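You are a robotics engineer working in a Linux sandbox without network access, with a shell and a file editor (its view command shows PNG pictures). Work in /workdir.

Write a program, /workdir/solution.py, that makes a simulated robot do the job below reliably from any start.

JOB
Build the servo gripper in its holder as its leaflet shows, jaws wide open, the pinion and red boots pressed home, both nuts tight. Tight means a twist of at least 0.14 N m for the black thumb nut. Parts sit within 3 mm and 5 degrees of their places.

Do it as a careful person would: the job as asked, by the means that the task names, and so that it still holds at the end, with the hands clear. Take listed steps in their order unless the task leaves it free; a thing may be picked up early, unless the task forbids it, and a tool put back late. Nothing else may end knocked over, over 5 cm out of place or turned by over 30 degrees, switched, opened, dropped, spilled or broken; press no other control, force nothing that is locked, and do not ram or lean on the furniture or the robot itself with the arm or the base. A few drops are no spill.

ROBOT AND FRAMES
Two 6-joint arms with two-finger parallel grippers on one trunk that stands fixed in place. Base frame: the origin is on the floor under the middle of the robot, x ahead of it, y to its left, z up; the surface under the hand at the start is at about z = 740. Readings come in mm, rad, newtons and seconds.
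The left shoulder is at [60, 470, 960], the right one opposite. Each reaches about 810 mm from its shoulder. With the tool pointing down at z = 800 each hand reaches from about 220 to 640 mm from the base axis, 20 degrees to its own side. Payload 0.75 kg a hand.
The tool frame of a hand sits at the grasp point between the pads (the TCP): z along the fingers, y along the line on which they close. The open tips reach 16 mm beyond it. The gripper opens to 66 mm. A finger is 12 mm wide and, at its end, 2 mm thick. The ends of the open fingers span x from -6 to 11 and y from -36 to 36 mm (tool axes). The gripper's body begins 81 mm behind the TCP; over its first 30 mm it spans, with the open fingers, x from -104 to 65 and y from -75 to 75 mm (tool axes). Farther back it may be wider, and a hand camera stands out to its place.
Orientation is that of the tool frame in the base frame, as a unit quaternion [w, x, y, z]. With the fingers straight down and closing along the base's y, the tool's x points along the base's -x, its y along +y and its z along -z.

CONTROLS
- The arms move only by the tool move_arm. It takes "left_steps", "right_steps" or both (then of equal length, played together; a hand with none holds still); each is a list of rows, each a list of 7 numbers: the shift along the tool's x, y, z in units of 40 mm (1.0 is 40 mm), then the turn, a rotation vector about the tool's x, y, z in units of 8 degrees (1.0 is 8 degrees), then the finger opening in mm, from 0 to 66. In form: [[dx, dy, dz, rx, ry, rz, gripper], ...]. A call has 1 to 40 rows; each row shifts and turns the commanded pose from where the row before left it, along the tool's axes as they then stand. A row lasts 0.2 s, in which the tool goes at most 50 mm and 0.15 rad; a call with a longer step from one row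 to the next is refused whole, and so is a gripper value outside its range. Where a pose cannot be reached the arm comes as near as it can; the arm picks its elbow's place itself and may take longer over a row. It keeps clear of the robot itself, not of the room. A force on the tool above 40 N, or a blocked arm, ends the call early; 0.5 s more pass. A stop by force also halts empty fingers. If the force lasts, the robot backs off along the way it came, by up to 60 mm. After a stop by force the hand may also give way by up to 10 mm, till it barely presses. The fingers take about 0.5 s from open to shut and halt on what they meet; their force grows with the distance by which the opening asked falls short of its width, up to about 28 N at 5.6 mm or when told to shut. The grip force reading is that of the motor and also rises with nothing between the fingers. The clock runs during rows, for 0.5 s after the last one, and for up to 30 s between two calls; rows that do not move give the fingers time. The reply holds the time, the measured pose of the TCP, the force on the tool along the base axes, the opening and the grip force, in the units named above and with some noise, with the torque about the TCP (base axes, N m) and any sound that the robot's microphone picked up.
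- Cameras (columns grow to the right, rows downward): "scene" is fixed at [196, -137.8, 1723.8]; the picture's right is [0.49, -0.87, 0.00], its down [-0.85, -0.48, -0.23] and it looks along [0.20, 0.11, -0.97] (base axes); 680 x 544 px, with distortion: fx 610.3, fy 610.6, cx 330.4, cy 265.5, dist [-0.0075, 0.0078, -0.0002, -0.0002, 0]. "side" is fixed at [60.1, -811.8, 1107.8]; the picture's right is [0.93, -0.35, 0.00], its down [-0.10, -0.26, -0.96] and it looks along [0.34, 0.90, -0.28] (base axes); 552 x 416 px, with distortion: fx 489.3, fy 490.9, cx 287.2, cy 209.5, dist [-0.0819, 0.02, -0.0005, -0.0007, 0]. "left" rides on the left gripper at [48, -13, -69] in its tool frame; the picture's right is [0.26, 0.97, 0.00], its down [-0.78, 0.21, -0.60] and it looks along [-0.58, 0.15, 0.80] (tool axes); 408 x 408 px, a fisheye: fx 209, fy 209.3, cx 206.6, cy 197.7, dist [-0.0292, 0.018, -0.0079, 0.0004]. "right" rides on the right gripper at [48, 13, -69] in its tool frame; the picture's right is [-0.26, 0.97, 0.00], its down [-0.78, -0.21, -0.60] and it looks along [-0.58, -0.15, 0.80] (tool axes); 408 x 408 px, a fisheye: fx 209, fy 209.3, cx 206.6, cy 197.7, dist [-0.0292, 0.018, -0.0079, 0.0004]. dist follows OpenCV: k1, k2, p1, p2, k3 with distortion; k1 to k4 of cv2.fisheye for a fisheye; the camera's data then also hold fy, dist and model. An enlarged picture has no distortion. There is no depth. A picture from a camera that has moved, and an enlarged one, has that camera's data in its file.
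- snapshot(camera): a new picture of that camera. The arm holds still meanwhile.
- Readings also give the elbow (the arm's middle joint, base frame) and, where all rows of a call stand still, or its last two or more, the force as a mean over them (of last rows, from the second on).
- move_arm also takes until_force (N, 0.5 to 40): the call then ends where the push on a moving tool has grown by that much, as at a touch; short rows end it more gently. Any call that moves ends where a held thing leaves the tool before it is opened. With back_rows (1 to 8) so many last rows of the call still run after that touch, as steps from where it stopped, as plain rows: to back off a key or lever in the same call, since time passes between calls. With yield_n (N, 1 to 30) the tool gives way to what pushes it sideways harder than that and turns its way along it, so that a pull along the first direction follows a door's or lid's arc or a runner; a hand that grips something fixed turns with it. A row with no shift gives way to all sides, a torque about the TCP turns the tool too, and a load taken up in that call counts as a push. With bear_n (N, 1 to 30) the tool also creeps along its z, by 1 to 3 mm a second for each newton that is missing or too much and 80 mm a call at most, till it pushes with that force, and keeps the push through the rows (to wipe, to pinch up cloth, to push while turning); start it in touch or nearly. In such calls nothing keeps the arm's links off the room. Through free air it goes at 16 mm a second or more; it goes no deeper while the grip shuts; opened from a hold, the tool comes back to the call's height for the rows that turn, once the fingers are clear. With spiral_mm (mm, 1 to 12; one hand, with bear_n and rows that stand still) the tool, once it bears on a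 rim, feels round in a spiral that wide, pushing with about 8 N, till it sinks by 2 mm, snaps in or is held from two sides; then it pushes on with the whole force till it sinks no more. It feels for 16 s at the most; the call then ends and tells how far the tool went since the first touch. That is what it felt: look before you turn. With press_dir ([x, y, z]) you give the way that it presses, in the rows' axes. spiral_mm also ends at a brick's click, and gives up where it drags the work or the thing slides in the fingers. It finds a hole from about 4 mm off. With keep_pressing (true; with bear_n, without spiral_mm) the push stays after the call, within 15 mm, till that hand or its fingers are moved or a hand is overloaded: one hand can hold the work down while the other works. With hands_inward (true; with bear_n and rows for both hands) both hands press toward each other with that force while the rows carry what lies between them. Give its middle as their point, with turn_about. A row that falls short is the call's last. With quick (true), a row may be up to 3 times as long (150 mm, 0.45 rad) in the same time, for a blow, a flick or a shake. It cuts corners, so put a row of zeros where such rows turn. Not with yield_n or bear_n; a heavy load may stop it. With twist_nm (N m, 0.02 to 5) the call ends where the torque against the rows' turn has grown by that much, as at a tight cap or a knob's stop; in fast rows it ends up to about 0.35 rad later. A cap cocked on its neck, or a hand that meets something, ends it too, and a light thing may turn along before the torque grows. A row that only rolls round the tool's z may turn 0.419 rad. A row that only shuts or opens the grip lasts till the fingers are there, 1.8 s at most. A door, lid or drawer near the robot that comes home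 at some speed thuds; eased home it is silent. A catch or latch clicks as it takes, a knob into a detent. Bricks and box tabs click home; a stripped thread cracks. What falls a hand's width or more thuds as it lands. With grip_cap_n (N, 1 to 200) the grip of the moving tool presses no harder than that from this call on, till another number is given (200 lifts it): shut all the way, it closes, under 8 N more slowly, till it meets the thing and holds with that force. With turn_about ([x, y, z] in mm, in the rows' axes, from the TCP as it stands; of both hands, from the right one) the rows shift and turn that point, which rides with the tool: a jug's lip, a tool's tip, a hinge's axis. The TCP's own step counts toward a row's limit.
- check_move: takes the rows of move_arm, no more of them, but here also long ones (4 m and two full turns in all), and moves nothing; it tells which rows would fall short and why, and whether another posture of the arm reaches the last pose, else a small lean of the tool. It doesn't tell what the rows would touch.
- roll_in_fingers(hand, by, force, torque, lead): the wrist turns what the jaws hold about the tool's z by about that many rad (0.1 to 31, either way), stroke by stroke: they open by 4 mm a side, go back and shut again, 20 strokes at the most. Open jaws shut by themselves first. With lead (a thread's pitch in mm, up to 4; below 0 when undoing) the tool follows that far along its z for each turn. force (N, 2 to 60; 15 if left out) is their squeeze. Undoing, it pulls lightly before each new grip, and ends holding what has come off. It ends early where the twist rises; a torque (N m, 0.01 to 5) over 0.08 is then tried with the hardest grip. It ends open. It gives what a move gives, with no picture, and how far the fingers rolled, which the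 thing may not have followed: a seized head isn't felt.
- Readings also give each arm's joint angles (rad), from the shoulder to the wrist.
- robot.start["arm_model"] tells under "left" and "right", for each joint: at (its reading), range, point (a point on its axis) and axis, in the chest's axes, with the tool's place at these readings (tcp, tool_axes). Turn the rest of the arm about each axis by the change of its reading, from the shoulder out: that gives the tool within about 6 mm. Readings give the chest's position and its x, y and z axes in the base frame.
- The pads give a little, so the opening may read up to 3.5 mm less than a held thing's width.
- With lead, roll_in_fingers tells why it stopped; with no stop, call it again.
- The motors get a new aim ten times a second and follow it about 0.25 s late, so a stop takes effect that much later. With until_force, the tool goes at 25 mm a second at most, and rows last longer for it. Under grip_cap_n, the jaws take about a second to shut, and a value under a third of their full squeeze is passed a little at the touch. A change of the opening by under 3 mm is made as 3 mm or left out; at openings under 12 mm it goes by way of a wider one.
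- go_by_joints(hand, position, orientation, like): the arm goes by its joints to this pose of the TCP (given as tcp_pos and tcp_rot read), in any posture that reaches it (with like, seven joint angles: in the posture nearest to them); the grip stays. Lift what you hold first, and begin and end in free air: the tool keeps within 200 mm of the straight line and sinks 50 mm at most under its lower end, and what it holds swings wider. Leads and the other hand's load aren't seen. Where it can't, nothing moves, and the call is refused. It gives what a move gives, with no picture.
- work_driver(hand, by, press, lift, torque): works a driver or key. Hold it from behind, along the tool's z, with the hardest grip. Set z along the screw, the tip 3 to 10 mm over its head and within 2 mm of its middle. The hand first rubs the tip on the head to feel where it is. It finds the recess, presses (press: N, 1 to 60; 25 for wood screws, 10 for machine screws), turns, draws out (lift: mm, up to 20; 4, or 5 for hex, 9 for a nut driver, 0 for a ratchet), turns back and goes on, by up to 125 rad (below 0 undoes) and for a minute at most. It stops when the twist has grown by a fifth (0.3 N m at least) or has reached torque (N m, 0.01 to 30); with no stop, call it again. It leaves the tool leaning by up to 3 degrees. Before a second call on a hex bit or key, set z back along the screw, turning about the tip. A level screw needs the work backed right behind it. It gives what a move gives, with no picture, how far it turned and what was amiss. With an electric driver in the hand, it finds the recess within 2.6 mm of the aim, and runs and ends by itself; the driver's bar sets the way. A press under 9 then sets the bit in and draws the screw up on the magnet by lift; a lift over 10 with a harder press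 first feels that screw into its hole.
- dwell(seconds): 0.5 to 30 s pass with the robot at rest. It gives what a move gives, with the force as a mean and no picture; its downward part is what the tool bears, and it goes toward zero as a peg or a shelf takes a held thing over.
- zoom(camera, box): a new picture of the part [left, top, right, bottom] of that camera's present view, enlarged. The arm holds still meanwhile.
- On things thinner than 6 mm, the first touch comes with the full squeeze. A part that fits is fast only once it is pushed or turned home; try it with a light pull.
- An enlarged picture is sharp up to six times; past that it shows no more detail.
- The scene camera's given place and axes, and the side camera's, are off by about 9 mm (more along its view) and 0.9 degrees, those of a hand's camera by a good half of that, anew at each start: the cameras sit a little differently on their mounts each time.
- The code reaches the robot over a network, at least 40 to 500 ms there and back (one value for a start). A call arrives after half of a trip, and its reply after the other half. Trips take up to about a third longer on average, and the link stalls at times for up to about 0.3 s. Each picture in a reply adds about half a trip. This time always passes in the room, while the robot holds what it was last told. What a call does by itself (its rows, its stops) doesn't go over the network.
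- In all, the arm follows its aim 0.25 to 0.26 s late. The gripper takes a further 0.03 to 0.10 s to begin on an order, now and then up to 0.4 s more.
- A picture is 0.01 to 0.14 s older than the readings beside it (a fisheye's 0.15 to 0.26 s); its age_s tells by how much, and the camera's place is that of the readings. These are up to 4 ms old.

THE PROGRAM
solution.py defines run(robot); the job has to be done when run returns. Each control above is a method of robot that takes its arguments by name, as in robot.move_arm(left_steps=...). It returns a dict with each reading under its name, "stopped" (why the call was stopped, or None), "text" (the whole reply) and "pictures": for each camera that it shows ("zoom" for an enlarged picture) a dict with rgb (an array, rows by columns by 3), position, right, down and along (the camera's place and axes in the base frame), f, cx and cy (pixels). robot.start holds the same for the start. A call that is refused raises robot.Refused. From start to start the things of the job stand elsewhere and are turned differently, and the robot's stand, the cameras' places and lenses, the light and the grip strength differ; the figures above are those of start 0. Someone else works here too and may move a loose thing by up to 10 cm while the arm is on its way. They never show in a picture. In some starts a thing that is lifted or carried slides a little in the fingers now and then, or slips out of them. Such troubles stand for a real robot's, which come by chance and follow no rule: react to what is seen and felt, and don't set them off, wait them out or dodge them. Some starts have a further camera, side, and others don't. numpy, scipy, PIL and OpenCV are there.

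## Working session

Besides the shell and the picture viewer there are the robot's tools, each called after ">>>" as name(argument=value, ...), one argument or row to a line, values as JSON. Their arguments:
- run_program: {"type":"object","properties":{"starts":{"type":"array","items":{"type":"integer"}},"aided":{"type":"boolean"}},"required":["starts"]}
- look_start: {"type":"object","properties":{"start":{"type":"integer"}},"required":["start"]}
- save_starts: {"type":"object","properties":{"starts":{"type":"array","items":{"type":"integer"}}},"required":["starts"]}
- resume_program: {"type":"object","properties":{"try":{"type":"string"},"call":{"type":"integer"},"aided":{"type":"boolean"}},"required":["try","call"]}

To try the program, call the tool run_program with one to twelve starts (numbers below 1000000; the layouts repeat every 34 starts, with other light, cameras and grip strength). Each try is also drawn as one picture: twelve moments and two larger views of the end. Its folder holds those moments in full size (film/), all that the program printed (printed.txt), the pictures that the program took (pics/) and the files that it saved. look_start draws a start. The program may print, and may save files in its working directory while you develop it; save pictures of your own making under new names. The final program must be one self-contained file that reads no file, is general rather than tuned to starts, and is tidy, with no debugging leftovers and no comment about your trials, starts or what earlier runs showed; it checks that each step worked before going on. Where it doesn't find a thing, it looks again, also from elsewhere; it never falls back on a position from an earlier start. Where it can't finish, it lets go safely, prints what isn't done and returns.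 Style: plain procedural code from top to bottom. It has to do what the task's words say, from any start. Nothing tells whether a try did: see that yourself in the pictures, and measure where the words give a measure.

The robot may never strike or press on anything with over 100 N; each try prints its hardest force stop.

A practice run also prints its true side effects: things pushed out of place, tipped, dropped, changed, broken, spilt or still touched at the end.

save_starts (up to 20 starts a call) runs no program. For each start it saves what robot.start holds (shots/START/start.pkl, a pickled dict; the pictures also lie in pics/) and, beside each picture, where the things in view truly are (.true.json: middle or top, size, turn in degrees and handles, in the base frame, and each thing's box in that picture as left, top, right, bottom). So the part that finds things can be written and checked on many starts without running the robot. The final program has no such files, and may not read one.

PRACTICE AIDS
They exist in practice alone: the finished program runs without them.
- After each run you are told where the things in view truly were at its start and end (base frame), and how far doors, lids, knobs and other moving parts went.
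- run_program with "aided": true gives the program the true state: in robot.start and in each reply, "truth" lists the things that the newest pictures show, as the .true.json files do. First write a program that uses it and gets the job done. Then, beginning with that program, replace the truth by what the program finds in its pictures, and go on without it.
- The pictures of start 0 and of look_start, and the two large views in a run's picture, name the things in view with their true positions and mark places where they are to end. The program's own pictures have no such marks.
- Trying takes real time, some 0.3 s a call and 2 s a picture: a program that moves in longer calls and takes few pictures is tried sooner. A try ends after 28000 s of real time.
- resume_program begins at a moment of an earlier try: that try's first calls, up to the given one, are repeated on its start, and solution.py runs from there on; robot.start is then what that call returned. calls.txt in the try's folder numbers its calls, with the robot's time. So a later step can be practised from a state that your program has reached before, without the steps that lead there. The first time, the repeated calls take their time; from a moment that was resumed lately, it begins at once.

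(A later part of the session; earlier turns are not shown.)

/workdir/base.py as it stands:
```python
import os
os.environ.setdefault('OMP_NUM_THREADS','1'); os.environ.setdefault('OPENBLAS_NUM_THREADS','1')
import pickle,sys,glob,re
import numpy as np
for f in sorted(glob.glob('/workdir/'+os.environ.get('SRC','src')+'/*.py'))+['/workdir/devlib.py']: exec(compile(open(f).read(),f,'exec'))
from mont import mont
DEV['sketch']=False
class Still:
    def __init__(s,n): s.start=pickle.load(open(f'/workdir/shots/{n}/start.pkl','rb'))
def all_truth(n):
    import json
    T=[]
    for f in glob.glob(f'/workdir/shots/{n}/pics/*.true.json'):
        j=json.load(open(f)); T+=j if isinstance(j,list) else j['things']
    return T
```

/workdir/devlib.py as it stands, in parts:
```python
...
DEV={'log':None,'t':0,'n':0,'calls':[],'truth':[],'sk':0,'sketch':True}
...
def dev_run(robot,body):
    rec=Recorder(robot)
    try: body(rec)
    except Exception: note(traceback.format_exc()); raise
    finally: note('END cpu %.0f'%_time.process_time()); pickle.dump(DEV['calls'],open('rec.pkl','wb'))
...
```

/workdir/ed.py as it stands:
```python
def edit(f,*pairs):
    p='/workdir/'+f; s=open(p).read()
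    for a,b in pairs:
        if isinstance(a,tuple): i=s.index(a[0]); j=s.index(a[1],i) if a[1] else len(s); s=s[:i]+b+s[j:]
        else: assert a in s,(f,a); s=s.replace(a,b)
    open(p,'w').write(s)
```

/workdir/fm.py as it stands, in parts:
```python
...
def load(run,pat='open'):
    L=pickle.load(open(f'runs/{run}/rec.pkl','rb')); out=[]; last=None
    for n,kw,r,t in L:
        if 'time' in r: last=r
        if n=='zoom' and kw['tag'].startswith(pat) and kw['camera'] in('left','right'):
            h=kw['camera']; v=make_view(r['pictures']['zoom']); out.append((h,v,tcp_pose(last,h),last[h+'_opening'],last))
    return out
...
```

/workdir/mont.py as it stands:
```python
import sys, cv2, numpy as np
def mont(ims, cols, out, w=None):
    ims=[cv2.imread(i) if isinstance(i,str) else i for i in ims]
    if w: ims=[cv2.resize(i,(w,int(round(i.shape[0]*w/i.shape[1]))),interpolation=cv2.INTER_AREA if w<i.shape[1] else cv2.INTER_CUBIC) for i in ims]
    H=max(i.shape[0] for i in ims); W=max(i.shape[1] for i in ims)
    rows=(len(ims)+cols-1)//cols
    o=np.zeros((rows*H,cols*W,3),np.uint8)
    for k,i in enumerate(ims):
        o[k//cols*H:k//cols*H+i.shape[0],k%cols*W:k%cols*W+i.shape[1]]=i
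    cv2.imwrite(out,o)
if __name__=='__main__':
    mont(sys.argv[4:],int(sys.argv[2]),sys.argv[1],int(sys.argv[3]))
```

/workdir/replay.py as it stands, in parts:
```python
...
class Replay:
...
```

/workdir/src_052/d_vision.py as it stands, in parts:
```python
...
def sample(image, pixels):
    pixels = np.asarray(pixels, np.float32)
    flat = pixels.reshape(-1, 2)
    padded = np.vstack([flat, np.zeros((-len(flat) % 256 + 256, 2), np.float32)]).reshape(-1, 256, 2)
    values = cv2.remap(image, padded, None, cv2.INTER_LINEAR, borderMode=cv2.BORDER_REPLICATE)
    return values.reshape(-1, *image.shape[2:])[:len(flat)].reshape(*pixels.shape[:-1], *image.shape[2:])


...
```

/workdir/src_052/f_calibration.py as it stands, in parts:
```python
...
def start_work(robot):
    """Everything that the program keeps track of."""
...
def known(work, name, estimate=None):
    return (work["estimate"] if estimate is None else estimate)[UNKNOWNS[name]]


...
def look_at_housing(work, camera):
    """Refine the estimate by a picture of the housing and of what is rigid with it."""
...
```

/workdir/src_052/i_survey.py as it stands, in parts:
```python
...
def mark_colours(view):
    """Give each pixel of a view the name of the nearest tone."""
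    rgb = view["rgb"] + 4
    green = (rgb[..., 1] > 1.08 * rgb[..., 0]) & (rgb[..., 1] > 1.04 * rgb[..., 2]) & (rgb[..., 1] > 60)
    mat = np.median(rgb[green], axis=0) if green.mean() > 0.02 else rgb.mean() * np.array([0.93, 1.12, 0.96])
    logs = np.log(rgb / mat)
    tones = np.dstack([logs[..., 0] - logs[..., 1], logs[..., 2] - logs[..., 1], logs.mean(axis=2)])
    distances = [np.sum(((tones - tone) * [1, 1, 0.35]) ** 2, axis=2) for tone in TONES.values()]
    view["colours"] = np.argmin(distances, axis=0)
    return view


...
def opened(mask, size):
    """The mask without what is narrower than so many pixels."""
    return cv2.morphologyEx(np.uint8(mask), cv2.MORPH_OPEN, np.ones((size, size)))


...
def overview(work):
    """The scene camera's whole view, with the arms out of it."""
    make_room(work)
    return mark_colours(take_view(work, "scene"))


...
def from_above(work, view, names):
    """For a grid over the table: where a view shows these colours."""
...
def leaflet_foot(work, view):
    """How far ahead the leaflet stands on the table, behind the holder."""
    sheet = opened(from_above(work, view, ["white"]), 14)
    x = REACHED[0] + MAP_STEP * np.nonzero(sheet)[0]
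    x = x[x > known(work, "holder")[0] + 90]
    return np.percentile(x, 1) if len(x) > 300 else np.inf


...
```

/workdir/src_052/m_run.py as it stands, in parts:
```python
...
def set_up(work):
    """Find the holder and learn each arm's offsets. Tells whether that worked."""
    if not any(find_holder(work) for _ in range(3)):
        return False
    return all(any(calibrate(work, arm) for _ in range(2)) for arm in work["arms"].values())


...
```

View /workdir/runs/053_start473/pics/000_scene.png

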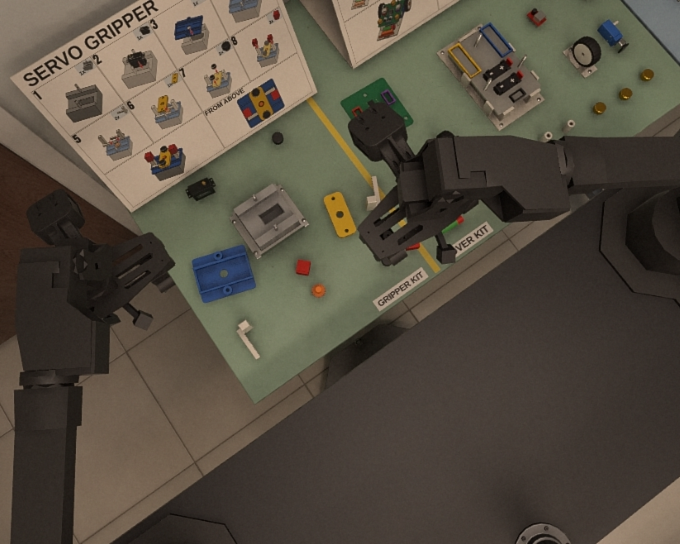

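```bash
cd /workdir; ls runs/053_start473/dbg | head -60; ls runs/053_start473/pics | grep scene | head; grep -h "fixtures" runs/05[123]_*/log.txt | awk '{print $4}' | sort | uniq -c | sort -k2 -n
```

```text
0004_001_examine_holder_1.70.jpg
0005_002_refine.jpg
0007_003_refine.jpg
0008_004_refine.jpg
0010_005_refine.jpg
0012_006_refine.jpg
0014_007_refine.jpg
0016_008_refine.jpg
0018_009_refine.jpg
0021_010_refine.jpg
0022_011_refine.jpg
0024_012_refine.jpg
0026_013_refine.jpg
0028_014_refine.jpg
0030_015_refine.jpg
0032_016_refine.jpg
0035_017_refine.jpg
0036_018_examine_servo_0.38.jpg
0037_019_examine_servo_0.50.jpg
0038_020_examine_servo_0.38.jpg
0041_021_examine_servo_1.05.jpg
0046_022_cross_servo_1.45.jpg
0046_023_cross_servo_1.45.jpg
0046_024_cross_servo_1.45.jpg
0050_025_examine_servo_0.87.jpg
0051_026_examine_servo_0.72.jpg
0055_027_cross_servo_1.30.jpg
0055_028_cross_servo_1.30.jpg
0055_029_cross_servo_1.30.jpg
0059_030_examine_servo_0.71.jpg
0063_031_cross_servo_1.01.jpg
0063_032_cross_servo_1.01.jpg
0063_033_cross_servo_1.01.jpg
0067_034_examine_servo_0.87.jpg
0068_035_examine_servo_0.74.jpg
0072_036_cross_servo_1.32.jpg
0072_037_cross_servo_1.32.jpg
0072_038_cross_servo_1.32.jpg
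0076_039_examine_servo_0.80.jpg
0080_040_cross_servo_1.01.jpg
0080_041_cross_servo_1.01.jpg
0080_042_cross_servo_1.01.jpg
0082_043_examine_plate_1.87.jpg
0083_044_examine_pinion_1.85.jpg
0084_045_examine_rack_0.09.jpg
0085_046_examine_rack_1.66.jpg
0086_047_examine_rack_0.03.jpg
0087_048_examine_rack_0.10.jpg
0088_049_examine_rack_0.51.jpg
0089_050_examine_rack_0.03.jpg
0094_051_examine_rack_0.61.jpg
0098_052_cross_rack_0.77.jpg
0098_053_cross_rack_0.77.jpg
0098_054_cross_rack_0.77.jpg
0105_055_examine_rack_1.76.jpg
0106_056_examine_rack_1.29.jpg
0110_057_cross_rack_3.36.jpg
0110_058_cross_rack_3.36.jpg
0110_059_cross_rack_3.36.jpg
0112_060_examine_cover_1.99.jpg
000_scene.json
000_scene.png
      6 578.0
      8 580.0
     15 632.0
     20 634.0
     12 644.0
     26 646.0
      1 646.04
     26 648.0
     82 650.0
     29 652.0
      1 652.2
      1 652.3199999999999
      1 652.4
      1 653.12
     52 654.0
     12 656.0
     25 658.0
     11 664.0
     10 690.0
      2 692.0
     12 694.0
      1 696.0
     38 700.0
     15 702.0
     12 706.0
      9 708.0
      1 708.72
      1 708.8199999999999
     14 728.0
```

```bash
cd /workdir; cat t105.py | head -40; cat replay.py | head -60; cat src/m_run.py
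```

```text
from replay import *
import base,io
for run in sys.argv[1:]:
    R=Replay(run); os.makedirs('/tmp/rp'+run,exist_ok=True); os.chdir('/tmp/rp'+run)
    def body(robot):
        work=base.start_work(robot); work['parts']=[]
        base.set_up(work); base.note('pocket yaw',known(work,'holder')[3]/DEG)
    DEV['n']=0
    try: dev_run(R,body)
    except Exception as e: print('ended',repr(e)[:100],R.i)
    print(run,[l.split('pocket')[1].strip() for l in open('log.txt') if 'pocket' in l],flush=True)
# feeds a recorded try's replies and pictures back to the code, to work on the estimator offline
from base import *
import base,json
from PIL import Image
class Replay:
    class Refused(Exception): pass
    def __init__(s,run):
        s.calls=pickle.load(open(f'/workdir/runs/{run}/rec.pkl','rb')); s.dir=f'/workdir/runs/{run}/pics'
        s.zooms=sorted(glob.glob(s.dir+'/*_zoom.png'),key=lambda f:int(f.split('/')[-1].split('_')[0])); s.i=0; s.z=0
        s.start=s.calls[0][2]
        for k,p in s.start['pictures'].items(): p['rgb']=np.array(Image.open(f'{s.dir}/000_{k}.png').convert('RGB'))
    def __getattr__(s,name):
        def call(**kw):
            s.i+=1; n,k,r=s.calls[s.i]
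            assert n==name,(s.i,n,name)
            if n=='zoom': r['pictures']['zoom']['rgb']=np.array(Image.open(s.zooms[s.z]).convert('RGB')); s.z+=1
            return r
        return call
# ---------------------------------------------------------------------------
# The job
# ---------------------------------------------------------------------------

TRIES_PER_STEP = 14


def set_up(work):
    """Find the holder and learn each arm's offsets. Tells whether that worked."""
    if not any(find_holder(work) for _ in range(3)):
        return False
    return all(any(calibrate(work, arm) for _ in range(2)) for arm in work["arms"].values())


def avoid(work, arm, kind, tool):
    """Holding that kind of part at this pose of the tool has failed, so plans will prefer other ways."""
    work["failed"].append({"hand": arm["hand"], "kind": kind, "tool": tool})


def move_part(work, parts, seat, detour=False):
    """Take the handiest of the parts, and build it in or set it down on its way there. Tells whether it could try."""
    plans = [(plan(work, part, holder_pose(work) @ seat, detour), part) for part in parts]
    plans = [(*choice, part) for choice, part in plans if choice]
    if not plans:
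        return any(pick_costs(work, part).min() == np.inf and drag_out(work, part) for part in parts)
    _, arm, grasp, spot, part = min(plans, key=lambda choice: choice[0])
    try:
        if not pick_up(work, arm, part, grasp):
            note("PICK FAILED", part["kind"], truth(part["kind"]))  #D
            avoid(work, arm, part["kind"], last_seen(part) @ grasp["pose"])
        elif spot is not None:
            set_down(work, arm, spot)
        else:
            pose = hold_for(work, arm, holder_pose(work) @ seat)[1]
            build_in(work, arm, seat)
            if part["state"] != "built":
                note("BUILD FAILED", part["kind"], part["state"], truth(part["kind"]))  #D
                avoid(work, arm, part["kind"], pose @ grasp["pose"])
                free_hands(work)
                lose(part)
    except Slipped:
        note("SLIPPED", part["kind"], arm["opening"], truth(part["kind"]))  #D
        housing_touched(work)
    free_hands(work)
    return True


def fetch_early(work):
    """Bring forward each part behind the holder that will be hard to get at once more is built."""
    loose = [part for part in work["parts"] if part["state"] == "loose" and part["pose"] is not None]
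    for part in loose:
        x, y, _ = middle_of(part["kind"], part["pose"]) - holder_pose(work)[:3, 3]
        if x > -20 and abs(y) < 170:
            number = max(number for number, (kind, _) in enumerate(STEPS) if kind == part["kind"])
            built_by_then = [{"kind": kind, "state": "built", "seat": seat} for kind, seat in STEPS[:number]]
            cost = pick_costs(dict(work, parts=loose + built_by_then), part).min()
            note("later", part["kind"], (round(x), round(y)), "%.1f" % cost)  #D
            if cost > TIGHT_COST + 0.5 and cost >= pick_costs(work, part).min() + 2:
                if move_part(work, [part], STEPS[number][1], detour=True):
                    return True
    return False


def part_in(work, kind, seat):
    """The part that is in the seat, or None. One that has dropped into it counts as built in."""
    for part in work["parts"]:
        if part["kind"] == kind and part["state"] == "loose" and part["pose"] is not None:
            off = apart(kind, holder_pose(work) @ seat, part["pose"])
            if is_seated(kind, off):
                part.update(state="built", seat=seat, off=off, snapped=False, home=False)
        if part["kind"] == kind and part["state"] == "built" and np.linalg.norm((part["seat"] - seat)[:2, 3]) < 20:
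            return part
    return None


def make_fast(work, part):
    """Press or screw a seated part home, or slide its jaw open. Tells whether it is as it should be."""
    if part["kind"] in PRESS_POINTS and not part["home"]:
        part["home"] = push_home(work, part)
        if not part["home"]:
            return False
    if part["kind"] == "nut":
        return tighten(work, part, 3)
    return part["kind"] not in ("rack", "boot") or keep_open(work, part)


def do_step(work, kind, seat):
    """One step of the leaflet. Tells whether it is done."""
    for attempt in range(TRIES_PER_STEP):
        if part_in(work, kind, seat) is None:
            picture = survey(work)
            if attempt == 0:
                work["before"] = picture
            if kind == "boot":
                find_jaw(work, seat)
            if attempt < 6 and kind in ("servo", "rack") and fetch_early(work):
                continue
            check_survey(work, DEV["truth"]) if attempt == 0 and kind == "servo" else None  #D
        seat = seat_now(work, kind, seat)
        found = [part for part in work["parts"] if (part["kind"], part["state"]) == (kind, "loose")
                 and part["pose"] is not None]
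        if part_in(work, kind, seat) is None and not move_part(work, found, seat):
            for part in found:
                part.update(pose=None, last=None)
        part = part_in(work, kind, seat)
        if part is not None and make_fast(work, part):
            return True
    return False


def built(work, kind):
    return [part for part in work["parts"] if part["kind"] == kind and part["state"] == "built"]


def build(work):
    """Follow the leaflet. Gives what is not done, or None."""
    if not set_up(work):
        return "nothing is built: the holder was not found, or the hands' cameras could not make it out"
    for number, (kind, seat) in enumerate(STEPS):
        if not do_step(work, kind, seat):
            return "not built in: " + ", ".join(kind for kind, _ in STEPS[number:])
        note("STEP", kind, truth(kind), truth("holder"))  #D
        checkpoint(work, "done " + kind)  #D
        if kind == "nut" and len(built(work, "nut")) == 2:
            first = part_in(work, *STEPS[number - 1])
            if not any(tighten(work, first, 2) for _ in range(2)):
                return "a nut is not tight, and the boots are not on"
    if not all([do_step(work, kind, seat) for kind, seat in STEPS if kind == "boot"]):
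        return "a jaw is not wide open with its boot on"
    return None


def run(robot):
    work = start_work(robot)
    work["parts"] = [{"kind": kind, "state": "loose", "pose": None, "last": None, "height": 6.0} for kind, _ in STEPS]
    try:
        undone = build(work)
    except robot.Refused as refusal:
        undone = "stopped, since the robot refused a move: %s" % refusal
    free_hands(work)
    make_room(work)
    print(undone or "The gripper is built.")
```

```bash
cd /workdir; grep -l "fixtures 5[78]" runs/05[0123]_*/log.txt; cat > t110.py <<'E'
from replay import *
import base,io
run=sys.argv[1]
R=Replay(run); os.makedirs('/tmp/rp'+run,exist_ok=True); os.chdir('/tmp/rp'+run)
def body(robot):
    work=base.start_work(robot); work['parts']=[]
    base.set_up(work)
    view=base.overview(work); base.look_at_housing(work,'scene')
    w=base.from_above(work,view,['white']); s=base.opened(w,14)
    pickle.dump((dict(work,robot=None),view),open('/tmp/ov_%s.pkl'%run,'wb'))
    cv2.imwrite('/workdir/v/a.png',cv2.resize(np.uint8(np.dstack([w*255,s*255,0*s]))[::-1,::-1],None,fx=2,fy=2,interpolation=0))
    pal=np.array([[0,160,0],[0,90,0],[0,60,40],[200,200,0],[0,0,255],[255,255,0],[255,128,0],[255,0,0],[0,0,0],[70,70,70],[150,150,150],[255,255,255]],np.uint8)
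    cv2.imwrite('/workdir/v/b.png',np.hstack([pal[view['colours']],np.uint8(view['rgb'])])[...,::-1])
    print(base.leaflet_foot(work,view), known(work,'holder'))
DEV['n']=0
try: dev_run(R,body)
except Exception as e: print('ended',repr(e)[:100],R.i)
E
python3 t110.py 053_start473
```

```text
runs/053_start473/log.txt
580.0 [482.73  44.75 739.23  -1.58]
```

View /workdir/v/a.png

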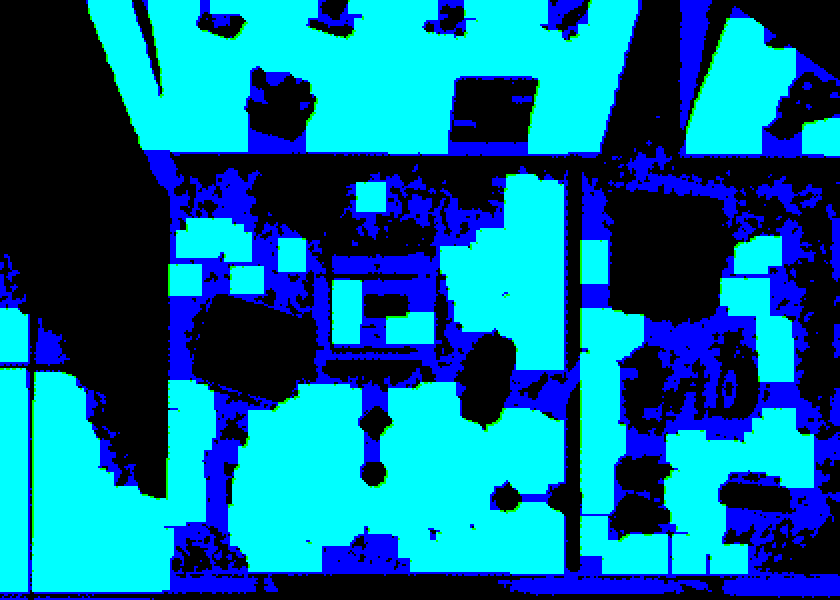

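View /workdir/v/b.png

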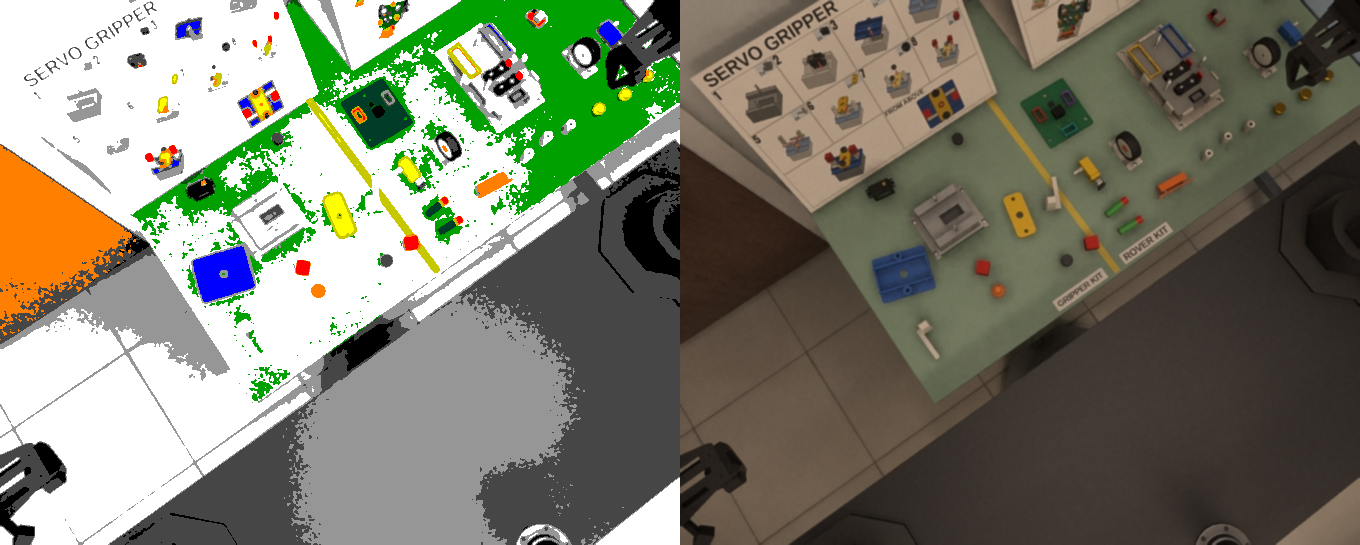

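```bash
cd /workdir; cat runs/053_start473/pics/000_scene.json; ls runs | wc -l; ls shots | wc -l; ls runs | sed 's/.*start//' | sort -un | wc -l; grep -n "mark_colours" src/*.py | cut -c1-170
```

```text
{"position": [200.2, 100.0, 1715.0], "right": [-0.5794, -0.815, 0.0], "down": [-0.8008, 0.5693, -0.1864], "along": [0.1519, -0.108, -0.9825], "f": 539.2, "cx": 330.4, "cy": 265.5, "fy": 539.4, "dist": [-0.0075, 0.0078, -0.0002, -0.0002, 0], "model": "radial", "age_s": 0.045}240
32
137
src/i_survey.py:88:def mark_colours(view):
src/i_survey.py:143:    eye, red = true_camera(work, view), coloured(mark_colours(view), COLOURS["boot"])
src/i_survey.py:270:    view = mark_colours(close_view(work, camera, kind, [middle]))
src/i_survey.py:384:    return mark_colours(take_view(work, "scene"))
src/i_survey.py:485:            near = mark_colours(take_view(work, camera))
```

```bash
cd /workdir; cat > t111.py <<'E'
import glob,json,numpy as np,cv2,re
from PIL import Image
seen={}
for d in sorted(glob.glob('runs/*_start*'))+sorted(glob.glob('shots/*')):
    s=int(re.findall(r'(\d+)$',d)[0])
    f=glob.glob(d+'/pics/*scene.png')
    if f and s not in seen: seen[s]=sorted(f)[0]
rows=[]
for s,f in sorted(seen.items()):
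    try: j=json.load(open(f[:-3]+'json'))
    except Exception: continue
    rgb=np.array(Image.open(f).convert('RGB')).astype(float)+4
    R=np.array([j['right'],j['down'],j['along']]); 
    x,y=np.meshgrid(np.arange(250,600,6.),np.arange(-400,150,6.))
    P=(np.dstack([x,y,0*x+740]).reshape(-1,3)-j['position'])@R.T
    u=(P[:,0]/P[:,2]*j['f']+j['cx']).astype(int); v=(P[:,1]/P[:,2]*j['f']+j['cy']).astype(int)
    ok=(u>=0)&(u<rgb.shape[1])&(v>=0)&(v<rgb.shape[0])
    px=rgb[v[ok],u[ok]]
    g=(px[:,1]**2>1.12*px[:,0]*px[:,2])&(px[:,1]>60)&(px[:,2]>0.6*px[:,1])
    m=np.median(px[g],axis=0)
    green=(rgb[...,1]>1.08*rgb[...,0])&(rgb[...,1]>1.04*rgb[...,2])&(rgb[...,1]>60)
    old=np.median(rgb[green],axis=0)
    rows.append((s,m[1]/m[0],m[1]/m[2],m[1]**2/m[0]/m[2],m[1],np.log(old/m).mean(),np.log(old[1]/old[0]*m[0]/m[1]),green.mean()))
rows=np.array(rows); np.set_printoptions(precision=3,suppress=True,linewidth=200)
print(len(rows)); print(np.percentile(rows[:,1:],[0,2,10,50,90,98,100],axis=0))
print(rows[np.argsort(rows[:,1])[:8]]); print(rows[np.argsort(rows[:,2])[:5]]); print(rows[np.argsort(rows[:,3])[:5]]);print(rows[np.argsort(rows[:,4])[:5]])
E
python3 t111.py
```

```text
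137
[[  1.045   1.078   1.28  109.     -0.652  -0.009   0.004]
 [  1.122   1.084   1.303 115.72   -0.048  -0.006   0.147]
 [  1.138   1.108   1.336 125.     -0.027  -0.002   0.174]
 [  1.194   1.164   1.384 139.     -0.007   0.003   0.203]
 [  1.248   1.201   1.42  162.4     0.018   0.012   0.243]
 [  1.266   1.257   1.442 176.84    0.028   0.018   0.279]
 [  1.275   1.278   1.454 190.      0.087   0.551   0.309]]
[[473.      1.045   1.278   1.336 115.     -0.652   0.551   0.004]
 [162.      1.117   1.264   1.412 134.      0.003   0.      0.147]
 [413.      1.119   1.201   1.344 179.     -0.006   0.007   0.193]
 [423.      1.123   1.266   1.421 119.     -0.022   0.012   0.205]
 [358.      1.124   1.239   1.393 145.      0.008   0.007   0.187]
 [ 17.      1.13    1.149   1.298 139.     -0.003   0.008   0.254]
 [102.      1.131   1.186   1.341 121.      0.006  -0.009   0.16 ]
 [ 58.      1.131   1.179   1.334 138.     -0.005   0.001   0.186]]
[[ 60.      1.264   1.078   1.362 139.     -0.011   0.002   0.182]
 [113.      1.274   1.082   1.379 158.     -0.007   0.002   0.192]
 [ 16.      1.211   1.084   1.313 155.     -0.019  -0.004   0.253]
 [410.      1.237   1.085   1.341 141.     -0.016   0.003   0.173]
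 [308.      1.205   1.085   1.307 153.     -0.014   0.003   0.178]]
[[ 84.      1.136   1.126   1.28  125.     -0.018   0.002   0.245]
 [ 87.      1.132   1.132   1.282 137.      0.024  -0.003   0.221]
 [ 17.      1.13    1.149   1.298 139.     -0.003   0.008   0.254]
 [319.      1.168   1.116   1.305 163.     -0.01   -0.002   0.213]
 [308.      1.205   1.085   1.307 153.     -0.014   0.003   0.178]]
[[313.      1.172   1.211   1.419 109.      0.007   0.009   0.226]
 [ 21.      1.211   1.139   1.378 115.      0.006   0.009   0.235]
 [473.      1.045   1.278   1.336 115.     -0.652   0.551   0.004]
 [  6.      1.196   1.172   1.401 116.      0.028   0.013   0.198]
 [ 42.      1.204   1.157   1.393 118.     -0.006   0.002   0.22 ]]
```

```bash
cd /workdir; grep -n 'rgb' src/*.py | cut -c1-190; cat > t112.py <<'E'
import glob,json,numpy as np,cv2,re,random
from PIL import Image
from multiprocessing import Pool
def one(d):
    fs=sorted(glob.glob(d+'/pics/*.png')); random.seed(1); out=[]
    fs=[f for f in fs if 'side' not in f]
    for f in fs[:3]+random.sample(fs,min(len(fs),25)):
        rgb=np.array(Image.open(f).convert('RGB')).astype(np.float32)[::3,::3]+4
        R,G,B=rgb.transpose(2,0,1)
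        old=(G>1.08*R)&(G>1.04*B)&(G>60)
        new=(G*G>1.18*R*B)&(G>0.92*R)&(G>0.95*B)&(B>0.6*G)&(G>60)
        mo=np.median(rgb[old],axis=0) if old.mean()>0.02 else rgb.mean()*np.array([0.93,1.12,0.96])
        mn=np.median(rgb[new],axis=0) if new.mean()>0.02 else rgb.mean()*np.array([0.93,1.12,0.96])
        l=np.log(mn/mo)
        out.append((f,old.mean(),new.mean(),l[0]-l[1],l[2]-l[1],l.mean(),mn[1]/mn[0],mn[1]/mn[2]))
    return out
ds=sorted(glob.glob('runs/05*_start*'))+sorted(glob.glob('runs/04*_start*'))
rows=sum(Pool(8).map(one,ds),[])
a=np.array([r[1:] for r in rows]); np.set_printoptions(precision=3,suppress=True,linewidth=200)
print(len(ds),len(rows)); print(np.percentile(a,[0,1,10,50,90,99,100],axis=0))
bad=np.abs(a[:,2])+np.abs(a[:,3])+0.35*np.abs(a[:,4])
for i in np.argsort(-bad)[:40]:
    if '473' not in rows[i][0]: print(rows[i][0],a[i])
print((bad>0.03).mean())
E
nproc; timeout 300 python3 t112.py
```

```text
src/d_vision.py:7:    rgb = cv2.GaussianBlur(np.asarray(picture["rgb"], np.float32), (0, 0), 0.8)
src/d_vision.py:8:    red, green, blue = np.moveaxis(rgb, 2, 0)
src/d_vision.py:13:    return {"rgb": rgb, "gradients": gradients, "faint": 0.003 + 1.5 * grain,
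src/d_vision.py:15:            "size": np.array(rgb.shape[1::-1])}
src/f_calibration.py:34:                     "centre": np.array([picture["cx"], picture["cy"]]), "size": picture["rgb"].shape[1::-1]}
src/i_survey.py:58:    pocket, other_end = sample(fit["view"]["rgb"].mean(axis=2), np.array(pixels)).mean(axis=1)
src/i_survey.py:90:    rgb = view["rgb"] + 4
src/i_survey.py:91:    green = (rgb[..., 1] > 1.08 * rgb[..., 0]) & (rgb[..., 1] > 1.04 * rgb[..., 2]) & (rgb[..., 1] > 60)
src/i_survey.py:92:    mat = np.median(rgb[green], axis=0) if green.mean() > 0.02 else rgb.mean() * np.array([0.93, 1.12, 0.96])
src/i_survey.py:93:    logs = np.log(rgb / mat)
src/i_survey.py:135:    mask = paint(np.zeros(view["rgb"].shape[:2], np.uint8), view, placed(inverse(true_camera(work, view)), bodies))
src/i_survey.py:496:    changed = changes(view["rgb"], view["rgb"] if work["before"] is None else work["before"])
src/i_survey.py:507:    return view["rgb"]
2
95 2599
[[ 0.     0.    -0.145 -0.112 -0.621  0.952  1.05 ]
 [ 0.003  0.008 -0.018 -0.037 -0.059  1.061  1.065]
 [ 0.142  0.159 -0.005 -0.008 -0.007  1.14   1.095]
 [ 0.366  0.375  0.     0.     0.     1.204  1.147]
 [ 0.774  0.774  0.008  0.006  0.003  1.26   1.213]
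 [ 0.931  0.932  0.115  0.016  0.139  1.291  1.272]
 [ 1.     1.     0.599  0.271  0.72   2.302  1.492]]
runs/052_start413/pics/000_right.png [0.022 0.322 0.417 0.271 0.628 1.054 1.22 ]
runs/051_start387/pics/114_zoom.png [ 0.004  0.046  0.132 -0.041  0.72   1.055  1.215]
runs/050_start348/pics/655_zoom.png [ 0.005  0.041  0.202 -0.077 -0.354  0.984  1.26 ]
runs/051_start381/pics/939_zoom.png [ 0.048  0.001 -0.099 -0.112 -0.518  1.204  1.167]
runs/053_start464/pics/782_zoom.png [ 0.     0.036  0.221 -0.069  0.292  0.966  1.25 ]
runs/050_start354/pics/273_zoom.png [ 0.006  0.032  0.136 -0.013  0.64   1.051  1.182]
runs/050_start354/pics/359_zoom.png [ 0.     0.114  0.176 -0.049  0.389  1.01   1.225]
runs/050_start348/pics/604_zoom.png [ 0.013  0.033  0.235 -0.101  0.053  0.952  1.29 ]
runs/050_start354/pics/446_zoom.png [ 0.019  0.049  0.201 -0.088  0.182  0.985  1.275]
runs/053_start471/pics/126_zoom.png [ 0.052  0.009 -0.1   -0.083  0.484  1.204  1.167]
runs/052_start409/pics/998_zoom.png [ 0.051  0.168  0.114  0.016 -0.621  1.04   1.167]
runs/051_start387/pics/766_zoom.png [ 0.006  0.03   0.203 -0.037  0.258  0.983  1.211]
runs/050_start348/pics/651_zoom.png [ 0.021  0.019 -0.1   -0.077 -0.408  1.204  1.167]
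runs/053_start460/pics/879_zoom.png [0.019 0.023 0.074 0.017 0.629 1.119 1.147]
runs/050_start350/pics/173_zoom.png [ 0.077  0.041 -0.1   -0.106  0.24   1.208  1.174]
runs/053_start468/pics/495_zoom.png [ 0.073  0.143  0.147  0.012 -0.272  1.014  1.217]
runs/053_start468/pics/995_zoom.png [ 0.229  0.31   0.088  0.045 -0.323  1.065  1.179]
runs/050_start357/pics/982_zoom.png [ 0.018  0.034  0.142  0.017 -0.245  1.045  1.148]
runs/052_start420/pics/950_zoom.png [0.013 0.04  0.127 0.032 0.234 1.061 1.13 ]
runs/049_start337/pics/660_zoom.png [ 0.043  0.065  0.131 -0.03  -0.203  1.042  1.172]
runs/053_start471/pics/891_zoom.png [ 0.026  0.008 -0.056 -0.099  0.21   1.204  1.167]
runs/051_start397/pics/135_zoom.png [0.02  0.02  0.035 0.021 0.484 1.162 1.143]
runs/045_start56/pics/060_zoom.png [ 0.891  0.902 -0.145  0.08   0.001  1.957  1.25 ]
runs/050_start350/pics/365_zoom.png [ 0.146  0.231  0.125  0.011 -0.212  1.076  1.151]
runs/050_start355/pics/859_zoom.png [ 0.183  0.356  0.136  0.025 -0.118  1.073  1.158]
runs/052_start414/pics/459_zoom.png [ 0.014  0.026  0.042 -0.087  0.209  1.154  1.272]
runs/052_start413/pics/034_zoom.png [ 0.019  0.459  0.122 -0.06   0.033  1.066  1.239]
runs/049_start337/pics/953_zoom.png [ 0.075  0.145  0.019 -0.012 -0.378  1.152  1.198]
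runs/049_start313/pics/417_zoom.png [ 0.014  0.022  0.094 -0.022 -0.095  1.097  1.193]
runs/053_start470/pics/487_zoom.png [ 0.195  0.241  0.09   0.024 -0.052  1.083  1.136]
0.055790688726433245
```

```bash
cd /workdir; cat > e1.py <<'E'
from ed import edit
edit('src/i_survey.py',('''    """Give each pixel of a view the name of the nearest tone."""
    rgb = view["rgb"] + 4
    green = (rgb[..., 1] > 1.08 * rgb[..., 0]) & (rgb[..., 1] > 1.04 * rgb[..., 2]) & (rgb[..., 1] > 60)
    mat = np.median(rgb[green], axis=0) if green.mean() > 0.02 else rgb.mean() * np.array([0.93, 1.12, 0.96])
''','''    """Give each pixel of a view the name of the nearest tone.

    Warm or cold light trades red against blue, so the mat is told by its green against both together.
    """
    rgb = view["rgb"] + 4
    red, green, blue = np.moveaxis(rgb, 2, 0)
    pale_green = (green ** 2 > 1.2 * red * blue) & (green > 0.98 * np.maximum(red, blue)) & (blue > 0.65 * green)
    on_mat = pale_green & (green > 60)
    mat = np.median(rgb[on_mat], axis=0) if on_mat.mean() > 0.04 else rgb.mean() * np.array([0.93, 1.12, 0.96])
'''))
E
PYTHONPATH=. python3 e1.py; python3 t110.py 053_start473
sed -i 's/new=(G\*G>1.18.*/new=(G*G>1.2*R*B)\&(G>0.98*np.maximum(R,B))\&(B>0.65*G)\&(G>60)/; s/new.mean()>0.02/new.mean()>0.04/' t112.py; timeout 300 python3 t112.py | head -32; grep -E "candidates|examine" runs/052_start413/log.txt | cut -c1-150 | head -8
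```

```text
650.0 [482.73  44.75 739.23  -1.58]
95 2599
[[ 0.     0.    -0.101 -0.112 -0.958  1.01   1.044]
 [ 0.003  0.004 -0.03  -0.044 -0.193  1.075  1.065]
 [ 0.142  0.152 -0.007 -0.007 -0.004  1.143  1.095]
 [ 0.366  0.366  0.     0.     0.     1.204  1.148]
 [ 0.774  0.771  0.007  0.005  0.007  1.261  1.211]
 [ 0.931  0.931  0.04   0.013  0.1    1.292  1.265]
 [ 1.     1.     0.6    0.271  0.728  2.302  1.492]]
runs/052_start413/pics/000_right.png [0.022 0.305 0.417 0.271 0.628 1.054 1.22 ]
runs/051_start387/pics/114_zoom.png [ 0.004  0.043  0.128 -0.045  0.728  1.06   1.22 ]
runs/045_start94/pics/264_zoom.png [ 0.037  0.037  0.029 -0.08  -0.905  1.204  1.167]
runs/050_start341/pics/209_zoom.png [ 0.03   0.029 -0.026 -0.043 -0.958  1.204  1.167]
runs/052_start422/pics/264_zoom.png [ 0.053  0.023 -0.1   -0.068 -0.649  1.204  1.167]
runs/051_start381/pics/939_zoom.png [ 0.048  0.    -0.099 -0.112 -0.518  1.204  1.167]
runs/053_start472/pics/861_zoom.png [ 0.044  0.019 -0.089 -0.086 -0.535  1.204  1.167]
runs/050_start354/pics/359_zoom.png [ 0.     0.104  0.176 -0.049  0.389  1.01   1.225]
runs/053_start471/pics/126_zoom.png [ 0.052  0.003 -0.1   -0.083  0.484  1.204  1.167]
runs/049_start332/pics/1059_zoom.png [ 0.038  0.039  0.043 -0.035 -0.775  1.204  1.167]
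runs/053_start470/pics/189_zoom.png [ 0.021  0.02   0.006 -0.038 -0.853  1.204  1.167]
runs/049_start337/pics/697_zoom.png [ 0.031  0.036 -0.011 -0.023 -0.839  1.204  1.167]
runs/050_start348/pics/651_zoom.png [ 0.021  0.011 -0.1   -0.077 -0.408  1.204  1.167]
runs/052_start409/pics/998_zoom.png [ 0.051  0.139  0.096  0.009 -0.611  1.059  1.176]
runs/051_start399/pics/350_zoom.png [ 0.042  0.012 -0.098 -0.076 -0.309  1.204  1.167]
runs/052_start418/pics/697_zoom.png [ 0.036  0.036 -0.001 -0.001 -0.795  1.204  1.167]
runs/053_start469/pics/983_zoom.png [ 0.037  0.026  0.008 -0.027 -0.701  1.204  1.167]
runs/050_start350/pics/173_zoom.png [ 0.077  0.033 -0.097 -0.099 -0.228  1.204  1.167]
runs/052_start410/pics/832_zoom.png [ 0.076  0.031 -0.069 -0.088 -0.313  1.204  1.167]
runs/052_start416/pics/626_zoom.png [ 0.021  0.022 -0.026 -0.032 -0.573  1.204  1.167]
runs/045_start54/pics/144_zoom.png [ 0.052  0.035 -0.008 -0.066 -0.527  1.204  1.167]
runs/053_start470/pics/950_zoom.png [ 0.028  0.028 -0.018 -0.01  -0.657  1.204  1.167]
runs/051_start357/pics/351_zoom.png [ 0.058  0.023 -0.101 -0.084  0.194  1.204  1.167]
runs/045_start128/pics/1355_zoom.png [ 0.029  0.023 -0.091 -0.042  0.321  1.204  1.167]
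3 6 candidates holder [('0.89', array([482., 153.])), ('0.52', array([702., -193.])), ('0.47', array([691., -212.])), ('0.47', array([702., -19.]))]
4 6 examine holder False [('1.72', array([481.2, 150.6, 741.1, 0.2, 0.3, -90. ])), ('1.65', array([481.2, 150.6, 741. , 0.3, -0.2, 90. ])), ('0.84', a
35 80 candidates servo [('0.78', array([515., -18.])), ('0.71', array([410., -208.])), ('0.39', array([410., 357.])), ('0.33', array([204., 75.]))]
36 80 examine servo False [('1.82', array([515.7, -18.9, 739.6, -0. , -0.1, -161.8])), ('1.57', array([515.7, -18.9, 739.6, -0.1, 0. , 18.2])), ('0.75
37 80 examine servo False [('1.03', array([409.9, -209.9, 739.9, 0.1, -0.2, -0.7])), ('1.02', array([410. , -209.9, 739.8, -0.1, -0.1, 179.2])), ('0.5
41 92 candidates plate [('0.81', array([533., 281.])), ('0.30', array([535., 250.])), ('0.05', array([460., 283.])), ('0.00', array([583., 164.]))]
43 99 examine plate False [('2.03', array([532.2, 280.3, 740.3, 0.3, -0.1, 173.7])), ('0.68', array([524.5, 281.4, 739.7, -0. , 0. , 83.7])), ('0.61',
43 99 candidates pinion [('0.58', array([393., -46.])), ('0.04', array([560., -114.])), ('0.03', array([286., -150.])), ('0.00', array([611., 115.]))]
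```

View /workdir/v/b.png

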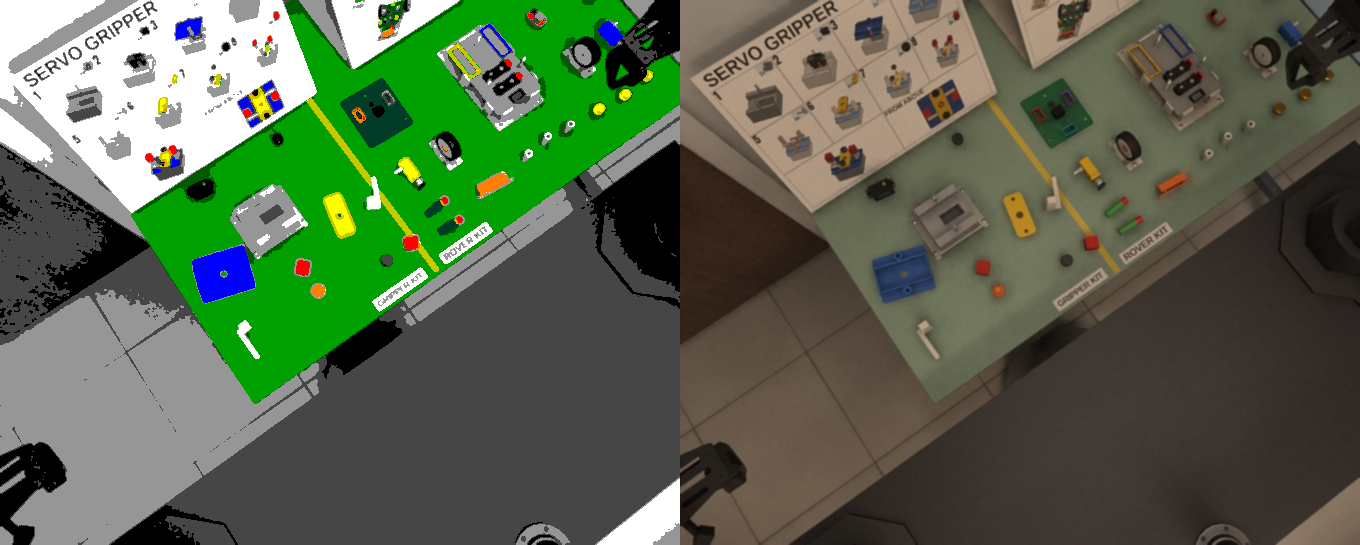

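```bash
cd /workdir; sed -i 's/if on_mat.mean() > 0.04/if on_mat.mean() > 0.02/' src/i_survey.py; for d in runs/053_start*; do echo "== $d $(tail -1 $d/log.txt | cut -c1-60)"; grep -E "FAILED|SLIPPED|Error|drag" $d/log.txt | cut -c1-110 | head -12; done
```

```text
== runs/053_start442 916 1586 END cpu 145
66 148 PICK FAILED nut [([414.0, -96.0, 748.0], -86.0, 0, [740.0, 756.0]), ([622.0, 26.0, 748.0], -110.0, 0, [
== runs/053_start460 1019 1518 END cpu 153
163 268 PICK FAILED pinion [([369.0, -229.0, 752.0], 128.0, 0, [740.0, 765.0])]
282 438 BUILD FAILED rack held [([540.0, -71.0, 814.0], -90.0, 0, [789.0, 839.0]), ([531.0, -39.0, 833.0], 90.
== runs/053_start461 1917 2692 END cpu 144
== runs/053_start462 892 1590 END cpu 132
== runs/053_start464 827 1339 END cpu 132
== runs/053_start466 903 1640 END cpu 149
184 339 PICK FAILED pinion [([284.0, 216.0, 752.0], 164.0, 0, [740.0, 765.0])]
797 1461 PICK FAILED boot [([485.0, 5.0, 831.0], 90.0, 0, [819.0, 843.0]), ([586.0, -52.0, 749.0], -18.0, 90, 
== runs/053_start468 1070 1466 END cpu 144
66 119 drag nut 5.9 ('left', 'at [626. 17. 759.] z [0.41 -0.58 -0.71] x [-0.41 0.58 -0.71]')
76 139 dragged [5.4 0.6 7.4] [16. -8. -9.]
== runs/053_start469 992 1712 END cpu 145
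== runs/053_start470 1003 1722 END cpu 126
== runs/053_start471 884 1356 END cpu 154
344 478 BUILD FAILED nut held [([476.0, -158.0, 748.0], -102.0, 0, [740.0, 756.0]), ([517.0, -51.0, 833.0], -5
== runs/053_start472 948 1630 END cpu 232
== runs/053_start473 1050 2392 END cpu 765
```

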